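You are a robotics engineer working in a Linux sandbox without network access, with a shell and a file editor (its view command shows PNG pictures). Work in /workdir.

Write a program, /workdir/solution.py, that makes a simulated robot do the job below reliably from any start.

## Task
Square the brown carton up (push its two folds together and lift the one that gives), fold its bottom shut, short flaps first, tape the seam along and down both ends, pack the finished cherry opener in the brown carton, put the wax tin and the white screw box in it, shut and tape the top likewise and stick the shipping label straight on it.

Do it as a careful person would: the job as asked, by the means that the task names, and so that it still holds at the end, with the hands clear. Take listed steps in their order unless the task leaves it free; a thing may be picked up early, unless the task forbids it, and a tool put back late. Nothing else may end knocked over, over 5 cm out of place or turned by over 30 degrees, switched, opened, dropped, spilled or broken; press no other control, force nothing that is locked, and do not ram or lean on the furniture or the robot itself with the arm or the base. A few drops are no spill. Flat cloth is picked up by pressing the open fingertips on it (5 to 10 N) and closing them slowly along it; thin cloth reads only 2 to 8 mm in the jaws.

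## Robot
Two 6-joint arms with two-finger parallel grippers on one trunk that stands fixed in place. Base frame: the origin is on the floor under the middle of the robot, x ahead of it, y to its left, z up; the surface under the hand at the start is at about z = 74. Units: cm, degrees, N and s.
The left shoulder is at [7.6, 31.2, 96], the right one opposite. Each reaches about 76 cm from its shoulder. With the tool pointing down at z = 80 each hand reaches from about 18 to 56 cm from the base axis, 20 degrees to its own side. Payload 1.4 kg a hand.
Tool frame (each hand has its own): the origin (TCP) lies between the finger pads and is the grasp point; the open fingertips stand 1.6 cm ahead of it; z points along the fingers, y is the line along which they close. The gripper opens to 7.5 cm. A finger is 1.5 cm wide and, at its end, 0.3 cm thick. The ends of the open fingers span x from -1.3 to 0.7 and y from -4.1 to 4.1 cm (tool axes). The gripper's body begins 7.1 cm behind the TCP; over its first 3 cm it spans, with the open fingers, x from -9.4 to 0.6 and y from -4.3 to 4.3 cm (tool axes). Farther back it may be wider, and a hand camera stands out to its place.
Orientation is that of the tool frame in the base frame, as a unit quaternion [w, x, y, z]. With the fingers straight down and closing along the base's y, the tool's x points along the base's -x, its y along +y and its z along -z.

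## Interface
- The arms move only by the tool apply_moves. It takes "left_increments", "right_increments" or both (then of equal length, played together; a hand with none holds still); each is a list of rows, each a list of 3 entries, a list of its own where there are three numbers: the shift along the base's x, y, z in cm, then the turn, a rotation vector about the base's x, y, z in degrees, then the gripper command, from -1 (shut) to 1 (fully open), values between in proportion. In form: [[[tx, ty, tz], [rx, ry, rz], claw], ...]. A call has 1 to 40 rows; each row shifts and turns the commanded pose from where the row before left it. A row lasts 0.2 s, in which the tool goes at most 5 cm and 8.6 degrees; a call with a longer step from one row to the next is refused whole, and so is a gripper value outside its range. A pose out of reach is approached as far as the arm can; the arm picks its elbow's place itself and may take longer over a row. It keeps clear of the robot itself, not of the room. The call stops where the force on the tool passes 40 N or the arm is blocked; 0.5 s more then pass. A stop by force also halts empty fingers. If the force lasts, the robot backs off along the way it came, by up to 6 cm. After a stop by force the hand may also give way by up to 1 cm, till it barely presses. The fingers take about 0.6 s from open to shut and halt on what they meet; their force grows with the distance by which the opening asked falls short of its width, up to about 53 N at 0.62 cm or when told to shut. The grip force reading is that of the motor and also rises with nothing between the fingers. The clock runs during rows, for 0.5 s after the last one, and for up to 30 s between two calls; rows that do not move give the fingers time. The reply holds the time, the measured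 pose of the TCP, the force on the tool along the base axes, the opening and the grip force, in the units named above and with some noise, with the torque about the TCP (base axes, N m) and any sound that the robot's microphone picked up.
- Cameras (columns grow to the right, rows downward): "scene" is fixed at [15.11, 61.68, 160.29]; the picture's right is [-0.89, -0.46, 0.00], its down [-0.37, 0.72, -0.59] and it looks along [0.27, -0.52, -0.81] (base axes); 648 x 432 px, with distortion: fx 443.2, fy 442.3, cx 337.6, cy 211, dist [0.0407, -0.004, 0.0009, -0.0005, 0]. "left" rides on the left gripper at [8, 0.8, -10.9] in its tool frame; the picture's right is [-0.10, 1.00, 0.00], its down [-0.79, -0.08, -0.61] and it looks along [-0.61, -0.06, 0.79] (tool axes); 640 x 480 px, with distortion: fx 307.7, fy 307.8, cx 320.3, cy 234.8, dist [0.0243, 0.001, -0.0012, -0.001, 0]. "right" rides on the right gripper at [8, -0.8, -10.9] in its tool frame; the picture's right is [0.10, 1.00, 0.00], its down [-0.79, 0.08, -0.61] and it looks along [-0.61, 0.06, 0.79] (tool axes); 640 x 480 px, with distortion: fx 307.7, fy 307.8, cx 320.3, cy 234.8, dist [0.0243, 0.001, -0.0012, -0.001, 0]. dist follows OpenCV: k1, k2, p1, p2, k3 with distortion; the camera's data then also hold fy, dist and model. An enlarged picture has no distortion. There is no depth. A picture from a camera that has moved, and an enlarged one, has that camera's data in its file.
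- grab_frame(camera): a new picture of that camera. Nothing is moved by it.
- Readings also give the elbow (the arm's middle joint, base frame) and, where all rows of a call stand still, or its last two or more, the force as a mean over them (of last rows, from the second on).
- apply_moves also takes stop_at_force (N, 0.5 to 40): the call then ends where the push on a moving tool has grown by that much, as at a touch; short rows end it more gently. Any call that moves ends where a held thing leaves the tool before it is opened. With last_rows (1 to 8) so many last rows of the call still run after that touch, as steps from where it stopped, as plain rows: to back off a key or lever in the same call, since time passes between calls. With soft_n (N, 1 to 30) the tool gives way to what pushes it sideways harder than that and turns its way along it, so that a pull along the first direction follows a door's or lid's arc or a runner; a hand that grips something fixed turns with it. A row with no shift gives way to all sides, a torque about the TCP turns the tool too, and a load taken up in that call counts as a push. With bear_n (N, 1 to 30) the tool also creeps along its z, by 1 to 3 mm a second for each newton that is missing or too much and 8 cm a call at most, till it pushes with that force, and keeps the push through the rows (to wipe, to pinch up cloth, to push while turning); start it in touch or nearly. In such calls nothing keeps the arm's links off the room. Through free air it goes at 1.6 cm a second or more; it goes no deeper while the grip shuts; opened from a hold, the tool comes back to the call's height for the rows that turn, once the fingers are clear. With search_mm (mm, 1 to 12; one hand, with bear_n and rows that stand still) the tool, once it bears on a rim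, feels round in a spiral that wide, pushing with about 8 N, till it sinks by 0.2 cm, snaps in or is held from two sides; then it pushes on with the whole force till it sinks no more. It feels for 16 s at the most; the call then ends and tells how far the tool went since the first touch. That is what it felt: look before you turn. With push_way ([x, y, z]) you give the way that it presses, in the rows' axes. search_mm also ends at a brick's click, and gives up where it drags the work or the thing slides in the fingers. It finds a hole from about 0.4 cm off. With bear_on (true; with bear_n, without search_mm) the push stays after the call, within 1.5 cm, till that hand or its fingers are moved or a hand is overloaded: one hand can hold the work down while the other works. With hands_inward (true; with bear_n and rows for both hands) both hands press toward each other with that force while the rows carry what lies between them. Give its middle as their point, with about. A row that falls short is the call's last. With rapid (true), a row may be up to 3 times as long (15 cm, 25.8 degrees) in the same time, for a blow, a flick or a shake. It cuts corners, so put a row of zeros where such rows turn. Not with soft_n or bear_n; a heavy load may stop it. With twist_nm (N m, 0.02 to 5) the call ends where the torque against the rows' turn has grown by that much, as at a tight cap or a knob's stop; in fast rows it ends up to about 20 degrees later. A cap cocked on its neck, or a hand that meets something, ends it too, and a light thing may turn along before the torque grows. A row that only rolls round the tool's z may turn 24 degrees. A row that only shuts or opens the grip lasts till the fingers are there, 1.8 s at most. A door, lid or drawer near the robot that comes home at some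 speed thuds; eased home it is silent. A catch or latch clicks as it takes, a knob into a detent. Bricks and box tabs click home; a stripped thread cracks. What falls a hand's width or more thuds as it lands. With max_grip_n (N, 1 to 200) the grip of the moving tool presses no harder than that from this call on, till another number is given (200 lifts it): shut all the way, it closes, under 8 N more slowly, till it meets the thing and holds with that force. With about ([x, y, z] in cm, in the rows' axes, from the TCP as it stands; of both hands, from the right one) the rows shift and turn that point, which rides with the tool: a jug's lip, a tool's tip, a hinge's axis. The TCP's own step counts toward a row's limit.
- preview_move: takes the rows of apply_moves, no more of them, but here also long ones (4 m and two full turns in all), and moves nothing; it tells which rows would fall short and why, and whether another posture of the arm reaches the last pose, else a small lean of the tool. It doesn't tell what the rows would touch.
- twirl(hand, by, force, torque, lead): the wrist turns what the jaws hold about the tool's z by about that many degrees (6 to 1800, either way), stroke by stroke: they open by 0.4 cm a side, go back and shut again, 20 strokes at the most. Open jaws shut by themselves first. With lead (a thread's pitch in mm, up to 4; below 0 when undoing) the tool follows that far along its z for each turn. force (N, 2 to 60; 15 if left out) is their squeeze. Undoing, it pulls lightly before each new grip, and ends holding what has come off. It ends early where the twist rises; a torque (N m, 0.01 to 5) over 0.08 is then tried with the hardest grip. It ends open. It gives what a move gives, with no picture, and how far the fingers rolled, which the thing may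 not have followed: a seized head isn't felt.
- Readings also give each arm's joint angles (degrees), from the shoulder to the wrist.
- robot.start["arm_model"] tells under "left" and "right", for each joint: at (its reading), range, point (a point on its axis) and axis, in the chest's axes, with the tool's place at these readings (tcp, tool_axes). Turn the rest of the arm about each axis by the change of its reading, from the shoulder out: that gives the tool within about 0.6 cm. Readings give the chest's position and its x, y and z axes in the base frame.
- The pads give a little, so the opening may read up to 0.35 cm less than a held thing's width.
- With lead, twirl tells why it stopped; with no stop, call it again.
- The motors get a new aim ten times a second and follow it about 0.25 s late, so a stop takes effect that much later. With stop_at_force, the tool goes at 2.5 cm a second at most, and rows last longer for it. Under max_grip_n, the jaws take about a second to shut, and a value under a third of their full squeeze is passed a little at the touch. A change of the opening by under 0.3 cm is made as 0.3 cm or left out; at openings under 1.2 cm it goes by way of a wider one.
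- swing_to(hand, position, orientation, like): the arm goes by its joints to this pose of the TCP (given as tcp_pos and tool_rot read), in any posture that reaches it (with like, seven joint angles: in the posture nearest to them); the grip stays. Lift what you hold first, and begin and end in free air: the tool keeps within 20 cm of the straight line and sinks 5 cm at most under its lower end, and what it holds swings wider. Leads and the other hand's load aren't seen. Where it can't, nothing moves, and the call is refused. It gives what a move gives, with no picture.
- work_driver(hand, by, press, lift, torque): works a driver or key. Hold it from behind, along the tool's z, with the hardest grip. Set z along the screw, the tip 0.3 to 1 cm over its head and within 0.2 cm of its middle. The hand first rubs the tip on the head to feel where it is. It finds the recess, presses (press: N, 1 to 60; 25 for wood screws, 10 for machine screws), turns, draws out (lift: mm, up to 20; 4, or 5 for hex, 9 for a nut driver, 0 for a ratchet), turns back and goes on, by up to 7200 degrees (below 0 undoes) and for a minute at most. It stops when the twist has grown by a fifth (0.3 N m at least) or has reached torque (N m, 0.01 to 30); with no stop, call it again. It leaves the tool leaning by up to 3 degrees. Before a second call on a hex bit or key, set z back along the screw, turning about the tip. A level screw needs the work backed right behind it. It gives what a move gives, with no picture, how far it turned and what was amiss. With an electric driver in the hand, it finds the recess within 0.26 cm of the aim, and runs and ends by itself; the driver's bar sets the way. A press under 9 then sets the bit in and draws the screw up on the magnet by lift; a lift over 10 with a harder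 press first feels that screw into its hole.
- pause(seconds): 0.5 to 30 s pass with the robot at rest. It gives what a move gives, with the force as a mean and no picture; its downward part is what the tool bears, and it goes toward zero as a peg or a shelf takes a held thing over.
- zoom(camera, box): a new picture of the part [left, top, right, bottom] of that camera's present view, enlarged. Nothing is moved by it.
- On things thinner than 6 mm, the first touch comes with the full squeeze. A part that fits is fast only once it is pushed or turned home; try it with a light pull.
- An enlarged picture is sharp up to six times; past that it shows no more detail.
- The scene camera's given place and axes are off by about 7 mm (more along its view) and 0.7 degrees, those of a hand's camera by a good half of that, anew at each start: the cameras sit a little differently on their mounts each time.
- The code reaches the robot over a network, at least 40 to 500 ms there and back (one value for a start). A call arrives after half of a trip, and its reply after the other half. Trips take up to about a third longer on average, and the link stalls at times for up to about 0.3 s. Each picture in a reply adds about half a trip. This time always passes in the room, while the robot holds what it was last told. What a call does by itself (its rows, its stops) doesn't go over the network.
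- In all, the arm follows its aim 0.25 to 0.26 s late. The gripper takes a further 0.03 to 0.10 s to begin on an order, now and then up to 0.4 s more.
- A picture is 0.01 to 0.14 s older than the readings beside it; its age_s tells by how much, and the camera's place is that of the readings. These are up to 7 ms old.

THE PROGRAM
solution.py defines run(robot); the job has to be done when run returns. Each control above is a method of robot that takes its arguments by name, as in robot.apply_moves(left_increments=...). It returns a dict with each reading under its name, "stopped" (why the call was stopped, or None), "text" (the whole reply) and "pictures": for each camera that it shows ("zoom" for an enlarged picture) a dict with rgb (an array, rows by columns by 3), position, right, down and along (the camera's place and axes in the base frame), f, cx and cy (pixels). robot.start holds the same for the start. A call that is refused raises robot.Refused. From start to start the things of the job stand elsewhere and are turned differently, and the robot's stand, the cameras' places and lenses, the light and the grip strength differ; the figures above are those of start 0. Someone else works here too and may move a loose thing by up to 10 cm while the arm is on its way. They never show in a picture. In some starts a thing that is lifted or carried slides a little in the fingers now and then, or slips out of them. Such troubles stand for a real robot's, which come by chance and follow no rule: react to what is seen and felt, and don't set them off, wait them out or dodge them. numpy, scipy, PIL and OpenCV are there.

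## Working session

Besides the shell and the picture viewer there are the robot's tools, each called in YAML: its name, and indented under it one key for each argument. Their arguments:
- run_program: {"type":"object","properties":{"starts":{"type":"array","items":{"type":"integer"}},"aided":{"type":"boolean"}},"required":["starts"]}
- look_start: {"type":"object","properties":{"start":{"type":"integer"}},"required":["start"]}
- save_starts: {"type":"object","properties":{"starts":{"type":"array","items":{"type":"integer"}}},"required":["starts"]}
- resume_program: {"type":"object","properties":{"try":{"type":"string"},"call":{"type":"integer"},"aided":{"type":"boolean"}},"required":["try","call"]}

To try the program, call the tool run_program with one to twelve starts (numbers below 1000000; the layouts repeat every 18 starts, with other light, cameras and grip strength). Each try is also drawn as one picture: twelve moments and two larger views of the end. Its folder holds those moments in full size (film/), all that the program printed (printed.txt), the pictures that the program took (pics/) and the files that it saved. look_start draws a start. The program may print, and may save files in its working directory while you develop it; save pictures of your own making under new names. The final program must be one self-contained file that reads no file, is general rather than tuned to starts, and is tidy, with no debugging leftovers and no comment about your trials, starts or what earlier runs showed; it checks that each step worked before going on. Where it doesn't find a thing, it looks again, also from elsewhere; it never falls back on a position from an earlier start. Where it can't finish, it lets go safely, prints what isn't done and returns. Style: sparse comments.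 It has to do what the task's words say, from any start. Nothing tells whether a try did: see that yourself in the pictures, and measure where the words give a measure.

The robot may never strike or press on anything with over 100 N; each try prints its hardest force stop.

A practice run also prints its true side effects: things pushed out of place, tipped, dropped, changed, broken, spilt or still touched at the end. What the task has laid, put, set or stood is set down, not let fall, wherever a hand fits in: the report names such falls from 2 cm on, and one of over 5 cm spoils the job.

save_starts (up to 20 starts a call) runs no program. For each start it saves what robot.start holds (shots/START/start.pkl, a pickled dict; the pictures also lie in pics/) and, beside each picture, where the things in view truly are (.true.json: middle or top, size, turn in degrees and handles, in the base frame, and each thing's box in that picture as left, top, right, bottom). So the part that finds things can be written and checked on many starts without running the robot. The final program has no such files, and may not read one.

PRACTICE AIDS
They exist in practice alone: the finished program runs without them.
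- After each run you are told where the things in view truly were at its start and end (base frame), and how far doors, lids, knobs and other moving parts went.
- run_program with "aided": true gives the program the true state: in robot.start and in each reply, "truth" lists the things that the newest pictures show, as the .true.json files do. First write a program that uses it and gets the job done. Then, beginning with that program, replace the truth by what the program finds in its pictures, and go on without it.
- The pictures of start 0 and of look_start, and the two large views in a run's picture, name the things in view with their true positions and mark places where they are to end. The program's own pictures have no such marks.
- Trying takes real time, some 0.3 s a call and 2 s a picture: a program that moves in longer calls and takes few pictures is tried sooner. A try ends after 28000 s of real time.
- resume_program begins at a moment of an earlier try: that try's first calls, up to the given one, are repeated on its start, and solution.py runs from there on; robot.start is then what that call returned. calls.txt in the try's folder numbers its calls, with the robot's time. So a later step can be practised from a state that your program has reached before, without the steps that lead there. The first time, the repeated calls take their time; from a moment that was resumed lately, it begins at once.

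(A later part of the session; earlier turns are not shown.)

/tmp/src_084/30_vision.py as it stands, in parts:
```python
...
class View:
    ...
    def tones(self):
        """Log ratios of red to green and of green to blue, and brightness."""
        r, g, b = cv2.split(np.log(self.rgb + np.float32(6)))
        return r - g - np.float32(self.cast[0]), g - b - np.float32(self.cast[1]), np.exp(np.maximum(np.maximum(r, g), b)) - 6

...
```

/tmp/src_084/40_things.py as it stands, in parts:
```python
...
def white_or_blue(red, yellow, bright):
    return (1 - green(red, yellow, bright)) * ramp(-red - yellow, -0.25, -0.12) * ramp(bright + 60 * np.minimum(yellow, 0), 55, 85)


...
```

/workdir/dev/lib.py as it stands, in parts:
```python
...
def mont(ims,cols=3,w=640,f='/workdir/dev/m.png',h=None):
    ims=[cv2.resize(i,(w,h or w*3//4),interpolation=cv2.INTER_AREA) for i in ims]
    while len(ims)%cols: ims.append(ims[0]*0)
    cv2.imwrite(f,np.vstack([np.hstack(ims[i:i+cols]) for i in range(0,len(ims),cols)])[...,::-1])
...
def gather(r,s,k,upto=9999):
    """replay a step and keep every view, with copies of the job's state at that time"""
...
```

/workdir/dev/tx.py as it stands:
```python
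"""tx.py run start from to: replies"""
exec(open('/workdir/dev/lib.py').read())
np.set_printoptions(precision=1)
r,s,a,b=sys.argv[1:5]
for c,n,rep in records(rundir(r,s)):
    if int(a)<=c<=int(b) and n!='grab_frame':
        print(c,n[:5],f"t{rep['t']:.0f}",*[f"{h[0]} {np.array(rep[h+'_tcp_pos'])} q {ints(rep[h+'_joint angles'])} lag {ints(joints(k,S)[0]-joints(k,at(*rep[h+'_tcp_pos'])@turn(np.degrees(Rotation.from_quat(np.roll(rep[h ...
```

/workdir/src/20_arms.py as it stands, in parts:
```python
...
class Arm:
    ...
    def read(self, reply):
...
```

```bash
cd /workdir; grep -A9 "== 8" runs/090_start71/printed.txt | cut -c1-170; grep -A8 "== 9" runs/090_start71/printed.txt | tail -5| cut -c1-170; grep -A9 "== 5" runs/090_start10/printed.txt | cut -c1-170; sed -n 2,8p runs/090_start10/printed.txt | cut -c1-170; dev/py dev/tx.py 90 71 405 411 l | cut -c1-140; cat dev/mock.py | cut -c1-260
```

```text
== 8 put the tin in #375 t851 cpu42
#377 locate tin -0.5,-0.3,0
#379 locate tin -0.5,-0.5,0
#383 picked tin l t40 y76 w4.87 0 0 0 [-0.2 -0. -0.8]
#387 see k-1 [37.6 0.1 -1.3] 88 0 0 2 0 d [0.1 -0. 0.3] m0.99/1 | e [0.2 -0. -0. ] 88 0 1 1 1 tilt 90
#400 packed [0.2 -2.6 2.6] 0 [-0.1 -2.1 3.7] yaw 34 tilt 0 age 0
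== 9 put the screw box in #401 t901 cpu44
#403 locate box -0.1,-0.4,0
#405 locate box -0.4,-0.6,-0
#410 stopped in row 6 (left hand): the held thing left the tool; the comman send<move<shift<pick
#410 !! stopped in row 6 (left hand): the held thing left the tool; the commanded pose is now the measured one move<shift<pick<take_up<pack
#415 packed [1.5 3.1 2.6] 0 [32.3 25.1 1. ] yaw 154 tilt 0 age 0
== 10 fold the top's short flaps #416 t926 cpu45
#420 see k-1 [37.5 0.1 -1.4] 88 0 0 2 -1 d [-0.1 -0. -0.1] m0.95/1 | e [0.1 -0. -0.2] 88 0 1 1 1 tilt 90
#432 see k-1 [37.4 0.2 -1.2] 88 0 96 3 93 d [-0.1 0.1 0.3] m0.95/1 | e [0. 0. 0.1] 88 0 96 1 97 tilt 90
== 5 tape the bottom #188 t460 cpu24
#196 see k1 [38. -2.6 -8.1] 89 54 96 54 97 d [-0.2 -0.1 -0.3] m0.89/1 | e [0.5 0. -0.8] 88 53 96 53 97 tilt 90
#196 tape _________ _________
#198 locate gun False
#200 locate gun -0.3,0.2,1
#200 !! the right hand has no room to work choose<pick<bring_gun<tape_seam
#211 see k1 [38.2 -2.4 -7.9] 89 54 96 53 97 d [0.2 0.2 0.2] m0.91/1 | e [0.7 0.2 -0.6] 88 53 96 53 97 tilt 90
#211 tape _________ _________
#211 !! the right hand has no room to work choose<pick<bring_gun<tape_seam
#222 see k1 [38.2 -2.5 -7.9] 88 54 96 53 97 d [-0. -0. -0.] m0.91/1 | e [0.7 0.1 -0.6] 88 53 96 53 97 tilt 90
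found [33.9 -15.8 -3.5] lea 0.2,0.0,-1 gun -0.0,0.1,-0 ope 0.4,0.4,-2 tin -0.2,-0.3,0 lab -0.1,0.0,-1 box 0.5,0.0,2
== 1 square the carton up #36 t75 cpu6
#40 see k0 [34.1 -15.5 -3.5] 2 0 0 0 0 d [0.1 0.3 0. ] m0.98/1 | e [0.1 0.3 -0.3] 2 0 0 0 ? tilt 0
#48 !! the folds did not give bend_walls<square_up
#57 see k0 [35.3 -20.3 -1.5] 2 0 0 0 0 d [1.2 -4.8 1.9] m1.00/1 | e [-0.2 0.1 -0.6] 2 0 0 0 0 tilt 0
#69 see k0 [36.1 -11.2 -5.3] 1 0 0 0 0 d [0.1 0.1 -1.3] m1.00/1 | e [0. 0.2 -0.3] 2 0 0 0 0 tilt 0
#84 see k0 [37.1 -14.4 -6.8] 89 0 0 0 0 d [0.1 -1. -1.5] m0.94/1 | e [0.1 0.3 -0.1] 89 0 0 0 0 tilt 0
406 apply t912 l [70.  25.8 75.7] q 0 73 0 48 16 70 -19 lag 0 2 -2 1 0 0 F -6 0 2 o7.48 g0 |  
407 apply t913 l [69.8 25.5 74.8] q 0 75 0 47 18 70 -18 lag 0 1 -2 1 0 0 F -5 1 0 o7.48 g0 |  
408 apply t914 l [69.9 25.6 74.9] q 0 74 0 47 17 70 -18 lag 0 2 -3 2 0 0 F 2 -1 -1 o7.48 g0 |  
409 apply t917 l [69.8 25.5 74.7] q 0 75 0 47 18 70 -18 lag 0 1 -3 2 0 0 F -8 0 2 o4.06 g10 |  
410 apply t919 l [69.8 25.5 78.4] q 0 71 0 46 22 70 -18 lag 0 1 -3 2 0 0 F 3 -1 -2 o3.07 g0 | stopped in row 6 (left hand): the held thing l
411 apply t920 l [69.7 25.6 78. ] q 0 72 0 45 23 70 -18 lag 0 0 -1 0 0 0 F -9 0 1 o5.08 g0 |  
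exec(open('/workdir/dev/lib.py').read())
DEV.offline=True; say=lambda *a: None
class Mock:
    def __init__(s):
        s.P={n:links(k,vec(5+5*k,-25,95,55,0,0))[-1] for n,k in(('left',1),('right',-1))}; s.w={'left':7.5,'right':7.5}; s.rows=s.thick=0; s.job=None; s.start=s.rep(); s.worst=(9,)
    def rep(s):
        r=dict(stopped=None,text='',pictures={})
        for n,P in s.P.items():
            q=Rotation.from_matrix(P[:3,:3]).as_quat(); r[n+'_tool_rot']=[q[3],*q[:3]]; r[n+'_tcp_pos']=pos(P); r[n+'_opening']=s.w[n]
            r['pictures'][n]=dict(f=307,cx=4,cy=3,rgb=np.zeros((6,8,3),np.uint8),position=apply(P,vec(8,0,-10.9)),right=along(P,EY),along=along(P,vec(-.61,0,.79)))
        return r
    def apply_moves(s,**k):
        for a in s.job.arms:
            s.P[a.name]=a.goal; s.w[a.name]=max(a.width,HEFTS[a.load.name].widths[0] if a.load else s.thick)
        s.rows+=max(len(v) for n,v in k.items() if 'incr' in n)+3; return dict(s.rep(),sent=[a.goal for a in s.job.arms],heard='rip')
    def pause(s,**k): return s.rep()
def world(k):
    T=layout(k); W={}
    def F(n): return on_table((*T[n]['centre'][:2],T[n]['yaw']))
    g=F('blue tape gun')
    W['table']=g@rz(-10)@at(11.1,36.85); W['gun']=g@at(14.1,-5.1)
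    W['leaflet']=F('leaflet')@rz(90)@at(-9.65) if 'leaflet' in T else g@rz(-10)@at(23,36)
    W['opener']=F('finished cherry opener')@rz(180); W['tin']=F('wax tin'); W['label']=F('shipping label')@rz(90); W['box']=F('white screw box')
    c=T['brown carton']; return W,vec(*apply(on_table((*c['centre'][:2],c['yaw']+90)),-8.2*EY)[:2],c['yaw']+90)
LOG=[]
def mock(k):
    r=Mock(); j=r.job=DEV.job=Job(r); W,c=world(k)
    for n,P in W.items(): j.note(n,P)
    j.room['top']=[TABLE_TOP]; j.room['feeder']=placed(W['label'],[FEEDER]); j.state=np.r_[c,FLAT,0,0,0,0]; j.note_carton(); j.home=W['gun']
    return j
Job.snap=lambda s,a: None
Job.fit_carton=lambda s,v,state,turns,*a,**k: (state.copy(),1)
Job.locate=lambda s,*a,**k: True
Job.see_load=lambda s,*a: None
Job.see_label=lambda s: True
Mock.Refused=KeyError
def _grasp(s,arm,name,old=Job.grasp):
    s.robot.thick=HEFTS[name].widths[0]; old(s,arm,name); s.robot.thick=0
Job.grasp=_grasp
def shown(v,c,p): return np.zeros(p.shape[:-1])+(np.arange(len(p))<2)[:,None],np.ones(p.shape[:-1])
@wrap(Job,'hand_over')
def _(go,s,g,*a):
    go(); t=s.other(g); r=s.rate(t,t.goal[None],skip=('arms',))[0]
    if r<WARN or os.environ.get('HO'): LOG.append(f'ho{r:.1f} {ints(t.q)}')
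@wrap(Job,'carry')
def _(go,s,spot,turns):
    r,ways=s.plan_carry(s.state[:3],spot,turns)
    if r<WARN: LOG.append(f'carry{r:.1f}'+''.join(why(s,a,P,push=F,skip=('carton','arms'),width=OPEN) for a,P,F in ways))
    go()
def choose(s,arm,ways,cost=0,**how):
    r,k=s.best(arm,ways,cost,**how); name=sys._getframe(1).f_code.co_name
    if r<WARN: LOG.append(f'{name}:{arm.name[0]}{r:.1f}'+why(s,arm,ways[k],**how))
    return k
def why(s,arm,P,skip=(),room=2.5,push=0*EZ,point=TIP,**how):
    P=P.reshape(-1,4,4); q,m=arm.solve(P,push,point); c={n:s.clearance(arm,q,skip=[x for x in list(s.room)+['arms'] if x!=n],**how)/room for n in ['self']+list(s.room)+['arms'] if n not in skip}; c['joint']=m/12
    n=min(c,key=lambda n:c[n].min()); i=c[n].argmin(); return f'({n}@{i}'+(f' q{np.minimum(q[i]-JOINT_LOW,JOINT_HIGH-q[i]).argmin()+1}' if n=='joint' else '')+')'
Motion.choose=choose; WARN=.5
_move=Motion.move
def move(s,*ways,**o):
    name=sys._getframe(1).f_code.co_name
    for a,P,F,p in ways:
        how=dict(skip=['carton','arms']+SKIP+(list(HEFTS) if name in('pick','grip','put') else []),touch=list(s.room),room=1.5,push=F,point=p); r=s.rate(a,P,**how).min()
        if r<WARN-.4: LOG.append(f'{name}>{a.name[0]}{r:.1f}'+why(s,a,P,**how))
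    _move(s,*ways,**o)
Motion.move=move; SKIP=[]
def trial(f,ks=range(18)):
    for k in ks:
        j=mock(k); LOG.clear(); t=time.time()
        try: f(j)
        except Trouble as e: LOG.append(f'!! {e} '+'<'.join(x.name for x in traceback.extract_tb(e.__traceback__)[:1:-1]))
        print(k,' '.join(dict.fromkeys(map(str,LOG))),f'| {j.robot.rows*.2:.0f}s cpu{time.time()-t:.0f}',flush=True)
KS=[int(a) for a in sys.argv[1:]] or range(18)
```

```bash
cd /workdir && cat > dev/t2.py <<'EOF'
exec(open('/workdir/dev/lib.py').read())
j,V=gather(90,71,9,418)
ims=[]
for c in sorted(V)[-4:]:
    v=V[c]; im=v.rgb.copy(); cv2.putText(im,str(c),(10,40),0,1.3,(255,255,0),3); ims.append(im)
for c in sorted(V)[-4:]:
    v=V[c]; m=(white_or_blue(*v.tones())*255).astype(np.uint8); ims.append(np.dstack([m,m,np.where(v.hidden,160,m)]).astype(np.uint8))
mont(ims,4,380)
EOF
dev/py dev/t2.py 2>&1 | tail
```

```text
(no output)
```

View /workdir/dev/m.png

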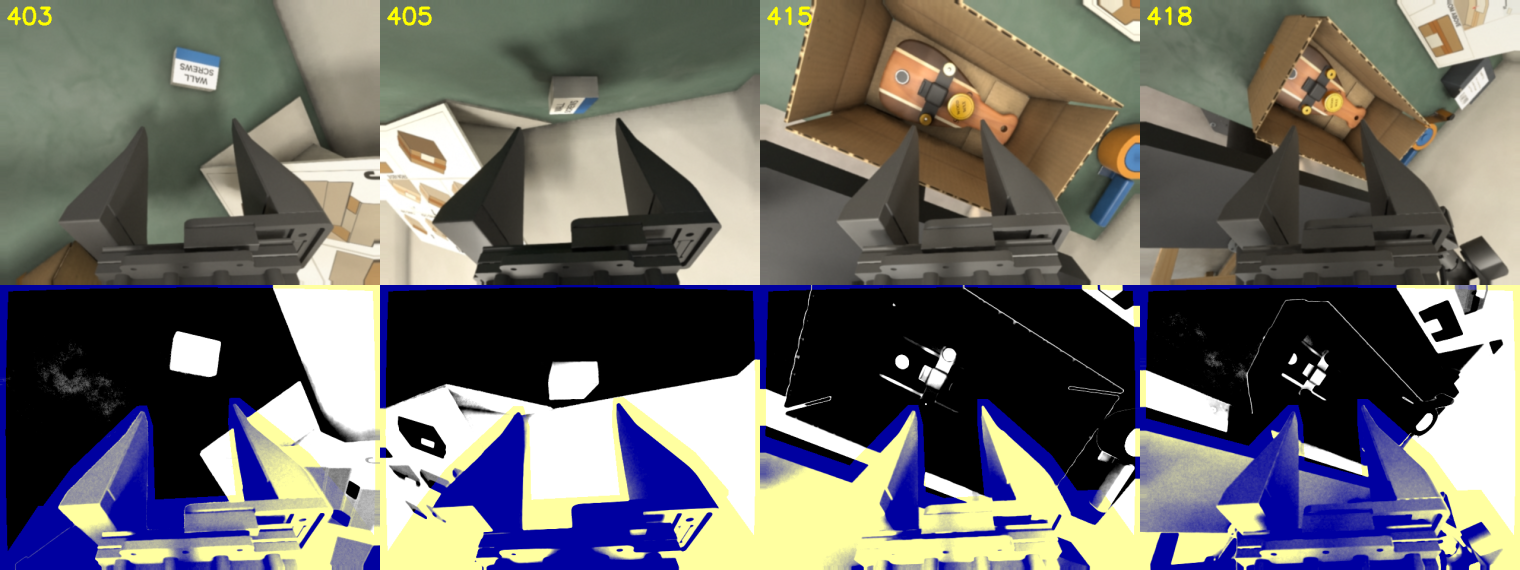

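```bash
cd /workdir && wc -l src/*.py && cat src/80_pack.py src/90_job.py
```

```text
  145 src/10_geo.py
  372 src/20_arms.py
  181 src/30_vision.py
   94 src/40_things.py
  174 src/50_eyes.py
  368 src/60_carton.py
  126 src/70_hands.py
  145 src/75_tape.py
  123 src/80_pack.py
   83 src/85_label.py
   73 src/90_job.py
 1884 total


# ---------------------------------------------------------------- packing

FLOOR = 2 * BOARD
RESTS = at([2.1, 8.1, -8.7], 0, 1.9)  # flat places on the opener, clear of where the short flaps swing
HEIGHTS = vec(26, 22, 19, 16, 12, 8, 4, 1.5)


def grips_on(name):
    """Grips in a thing's frame, with the hand leaning toward its camera, and what each costs."""
    if name == "opener":
        spin, tilt = grid((0, 180), (0, -12, -24))
        return at(-3.5, 0, 3.6) @ rz(spin) @ ry(180 - tilt), np.abs(tilt) ** 0.5 / 5
    spin, askew, tilt, short = grid(np.arange(0, 360, 90), np.arange(-42, 43, 7), (0, 10, 20, 30, 40, 48, 54), (0, 1, 2))
    cost = (tilt / 80) ** 2 + (short * 2 if name == "tin" else short / 4 + (askew / 35) ** 2 + spin % 180 / 600)
    return at(z=1.8 + 0.5 * ramp(tilt, 45, 54)) @ rz(spin + askew) @ at(-short) @ ry(180 - tilt), cost


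class Packing(Tape):
    """Lowers the opener to the carton's floor, and sets the small things on it."""

    def way_in(self, arm, name, grip):
        """The best way from above the flaps down to a free place, and its rating. High up, the hand leans toward its shoulder."""
        spots, askew = [FLOOR * EZ], vec(0)
        if name != "opener":
            spots, askew = pos(self.packed["opener"] @ RESTS), vec(0, -10, 10)
        if "tin" in self.packed:
            tin = pos(self.packed["tin"])
            spots = [p for p in spots if norm(p - tin) > 5.3] + [tin + TIN_HIGH * EZ] * int(abs(tin[1]) < 5.5)
        places = on_table(self.state) @ np.concatenate([at(*p) @ rz(askew - 90 * arm.side - yaw(grip)) for p in spots])
        how = dict(room=1, skip=("arms", name), touch=("top",))
        cost = np.repeat(np.abs(spots) @ (0, 0.07, 0.4), len(askew))
        below, k = self.best(arm, at(z=HEIGHTS[-2:]) @ places[:, None] @ grip, cost, **how)
        pitch, slant, level = (a[:, None] for a in grid(np.arange(0, 25, 6), np.arange(0, 31, 6), (2, 6, 10)))
        share, middle = ramp(HEIGHTS, level, HEIGHTS[0]), at(*pos(places[k]))
        ways = at(0, 0.5 * arm.side * (HEIGHTS > 10), HEIGHTS) @ middle @ rx(-arm.side * slant * share) @ ry(-pitch * share) @ inv(middle) @ places[k] @ grip
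        above, k = self.best(arm, ways[:, :-2], (pitch + slant)[:, 0] / 300, **how)
        return above if name == "opener" else min(above, below + 0.5), ways[k]

    def plan_packing(self, name):
        """How well a thing can be packed from where it lies, by which hand, and what each grip then costs."""
        grips, cost = grips_on(name)
        kinds = np.round(grips[:, 2, 2] + (grips[:, 1, 1] if name == "opener" else 0), 3)
        plans = []
        for arm in self.arms:
            inward = np.zeros(len(grips))
            for kind in set(kinds):
                grip = grips[kinds == kind][cost[kinds == kind].argmin()]
                arm.load = Load(name, inv(grip), *HEFTS[name][2:])
                inward[kinds == kind] = self.way_in(arm, name, grip)[0]
                arm.load = None
            total = cost + np.clip(0.6 - inward, 0, 1)
            plans.append(((self.rate_grips(arm, name, self.place[name] @ grips) - total).max(), arm, total))
        return max(plans, key=lambda plan: plan[0])

    def rate_grips(self, arm, name, poses):
        ways = poses[..., None, :, :] @ APPROACH
        return merit_of(self.rate(arm, ways, 1.5, skip=("arms", name), width=OPEN, touch=("top",)).min(-1))

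    def take_up(self, name):
        """Pick a thing up for packing; one that lies awkwardly is first set down in a handier place."""
        spot, grips = pos(self.find(name, self.left)), grips_on(name)[0]
        if min(distance(spot, solid) for solid in self.room["carton"]) < 11 and self.plan_packing(name)[0] < -0.5:
            self.see_carton()
            self.slide_carton(self.best_spot(self.state[:2] + 5 * unit(self.state[:2] - spot[:2]), self.turns), 1)
        for tries in range(3):
            merit, arm, cost = self.plan_packing(name)
            self.pick(arm, name, grips, cost)
            if merit > 0.25 or tries == 2:
                return arm
            x, y, spin = grid(np.arange(-15, 13, 3), np.arange(-12, 13, 3), (0, -25, 25))
            places, good = at(x, y) @ self.place[name] @ rz(spin), np.argsort(cost)[:60]
            merits = (self.rate_grips(arm, name, places[:, None] @ grips[good]) - cost[good]).max(1)
            tight = np.maximum(3 - self.gap(apply(places, corners(KINDS[name].bulk)), ()), 0)
            self.put(arm, places, tight + norm(vec(x, y, spin / 5), axis=1) / 80 - merits)

    def pack(self, name):
        arm = next((arm for arm in self.arms if arm.load), None)
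        if not arm:
            if name not in self.room and self.see_inside(name):
                return
            if name == "opener":
                self.see_carton()
                self.centre_carton()
            arm = self.take_up(name)
        self.lower_in(arm, name)
        if not self.see_inside(name):
            raise Trouble(f"the {name} is not in the carton")

    def lower_in(self, arm, name):
        self.see_carton()
        if name == "opener":
            self.see_load(arm, [self.snap(arm)])
        rating, way = self.way_in(arm, name, inv(arm.load.pose))
        if rating < -0.7:
            raise Trouble(f"the {name} does not go in as it is held")
        self.travel(arm, way[0])
        for poses in np.split(way, [2, 4]):
            self.settle(arm)
            self.move(arm.way(poses), step=1)
            if (arm.pose - arm.goal)[2, 3] > 1.2:
                self.move(arm.way(way[way[:, 2, 3] > arm.goal[2, 3]][::-1]))
                raise Trouble(f"the {name} caught on the carton")
        self.settle(arm)
        self.shift(arm, -HEIGHTS[-1] * EZ, step=1)
        self.let_go(arm, min(arm.opening + 2, OPEN))
        del self.room[name]
        self.move(arm.way(way[::-1]))

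    def see_inside(self, name):
        """Whether a patch of the thing's colour shows in the carton; its place there is noted."""
        floor, spots = on_table(self.state), vec(*np.meshgrid(np.arange(-7.5, 8, 0.5), np.arange(-14, 14.5, 0.5)), FLOOR + 3)
        colour, views = {"opener": cherry, "tin": lemon, "box": white_or_blue}[name], []
        for arm in self.arms:
            views.append(self.look(arm, apply(floor, spots[::56, ::30].reshape(-1, 3)), (30, 42), EZ, 14, ("carton",)))
            share = cv2.blur(shown(views, colour, apply(floor, spots))[0], (7, 7), borderType=cv2.BORDER_CONSTANT)
            if share.max() > 0.65:
                lengthwise = at(z=FLOOR) @ rz(90 * np.sign(yaw(self.place[name])))
                self.packed[name] = lengthwise if name == "opener" else at(*spots[share > share.max() - 0.1].mean(0) - 1.1 * EZ)
                self.note_carton()
                return True
        return False


class Job(Labelling):
    @property
    def troubles(self):
        return Trouble, self.robot.Refused

    def steps(self):
        return [("look round", self.look_round), ("square the carton up", self.square_up),
                ("turn its bottom up", lambda: self.turn_carton(1)),
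                ("fold the bottom's short flaps", self.fold_short_flaps),
                ("fold the bottom's long flaps", self.fold_long_flaps),
                ("tape the bottom", self.tape_seam), ("turn the carton upright", self.turn_upright),
                ("pack the opener", lambda: self.pack("opener")), ("put the tin in", lambda: self.pack("tin")),
                ("put the screw box in", lambda: self.pack("box")),
                ("fold the top's short flaps", self.fold_short_flaps),
                ("fold the top's long flaps", self.fold_long_flaps),
                ("tape the top", self.tape_seam), ("stick the label on", self.stick_label)]

    def work(self, first=0):
        steps = self.steps()
        for k in range(first, len(steps)):
            try:
                self.attempt(k, steps[k][1])
            except self.troubles as trouble:
                print(f"Stopped: {trouble}. Not done: " + "; ".join(name for name, _ in steps[k:]) + ".")
                break
        self.clear_hands()

    def clear_hands(self):
        """Set down whatever is still held and draw both arms away."""
        for arm in self.arms:
            if arm.load:
                name = arm.load.name
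                spots = at(*grid(*[np.arange(-12, 13, 3)] * 2))
                with suppress(*self.troubles):
                    if name == "gun":
                        self.bring_gun(ON_TABLE)
                    else:
                        self.put(arm, spots @ self.place[name], norm(pos(spots), axis=1) / 20)
        for arm in self.arms * 2:
            with suppress(*self.troubles):
                self.rest(arm)

    def attempt(self, k, step):
        for left in reversed(range(6)):
            try:
                return step()
            except self.troubles as trouble:
                self.back_off(trouble)
                if not left:
                    raise

    def back_off(self, trouble):
        """Stop pushing, free the empty hands, and draw each back where it is most in the clear."""
        for arm in self.arms:
            arm.relax()
            if self.has_lost(arm) or isinstance(trouble, Slipped) and arm.opening < 0.5:
                arm.load = None
            if not arm.load:
                arm.width = min(arm.opening + 2, OPEN)
        with suppress(*self.troubles):
            self.move(*[arm.way(arm.goal) for arm in self.arms], step=0.5)
        for arm in self.arms:
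            ways = at(*(unit(self.random.randn(200, 1, 3) + EZ) * np.c_[[1, 2.5, 4]]).transpose(2, 0, 1)) @ arm.pose
            with suppress(*self.troubles):
                if self.rate(arm, arm.pose[None])[0] < 0.5:
                    self.move(arm.way(ways[self.rate(arm, ways, 4).sum(1).argmax()]), step=1)
                self.anchor(arm)


def run(robot):
    Job(robot).work()
```

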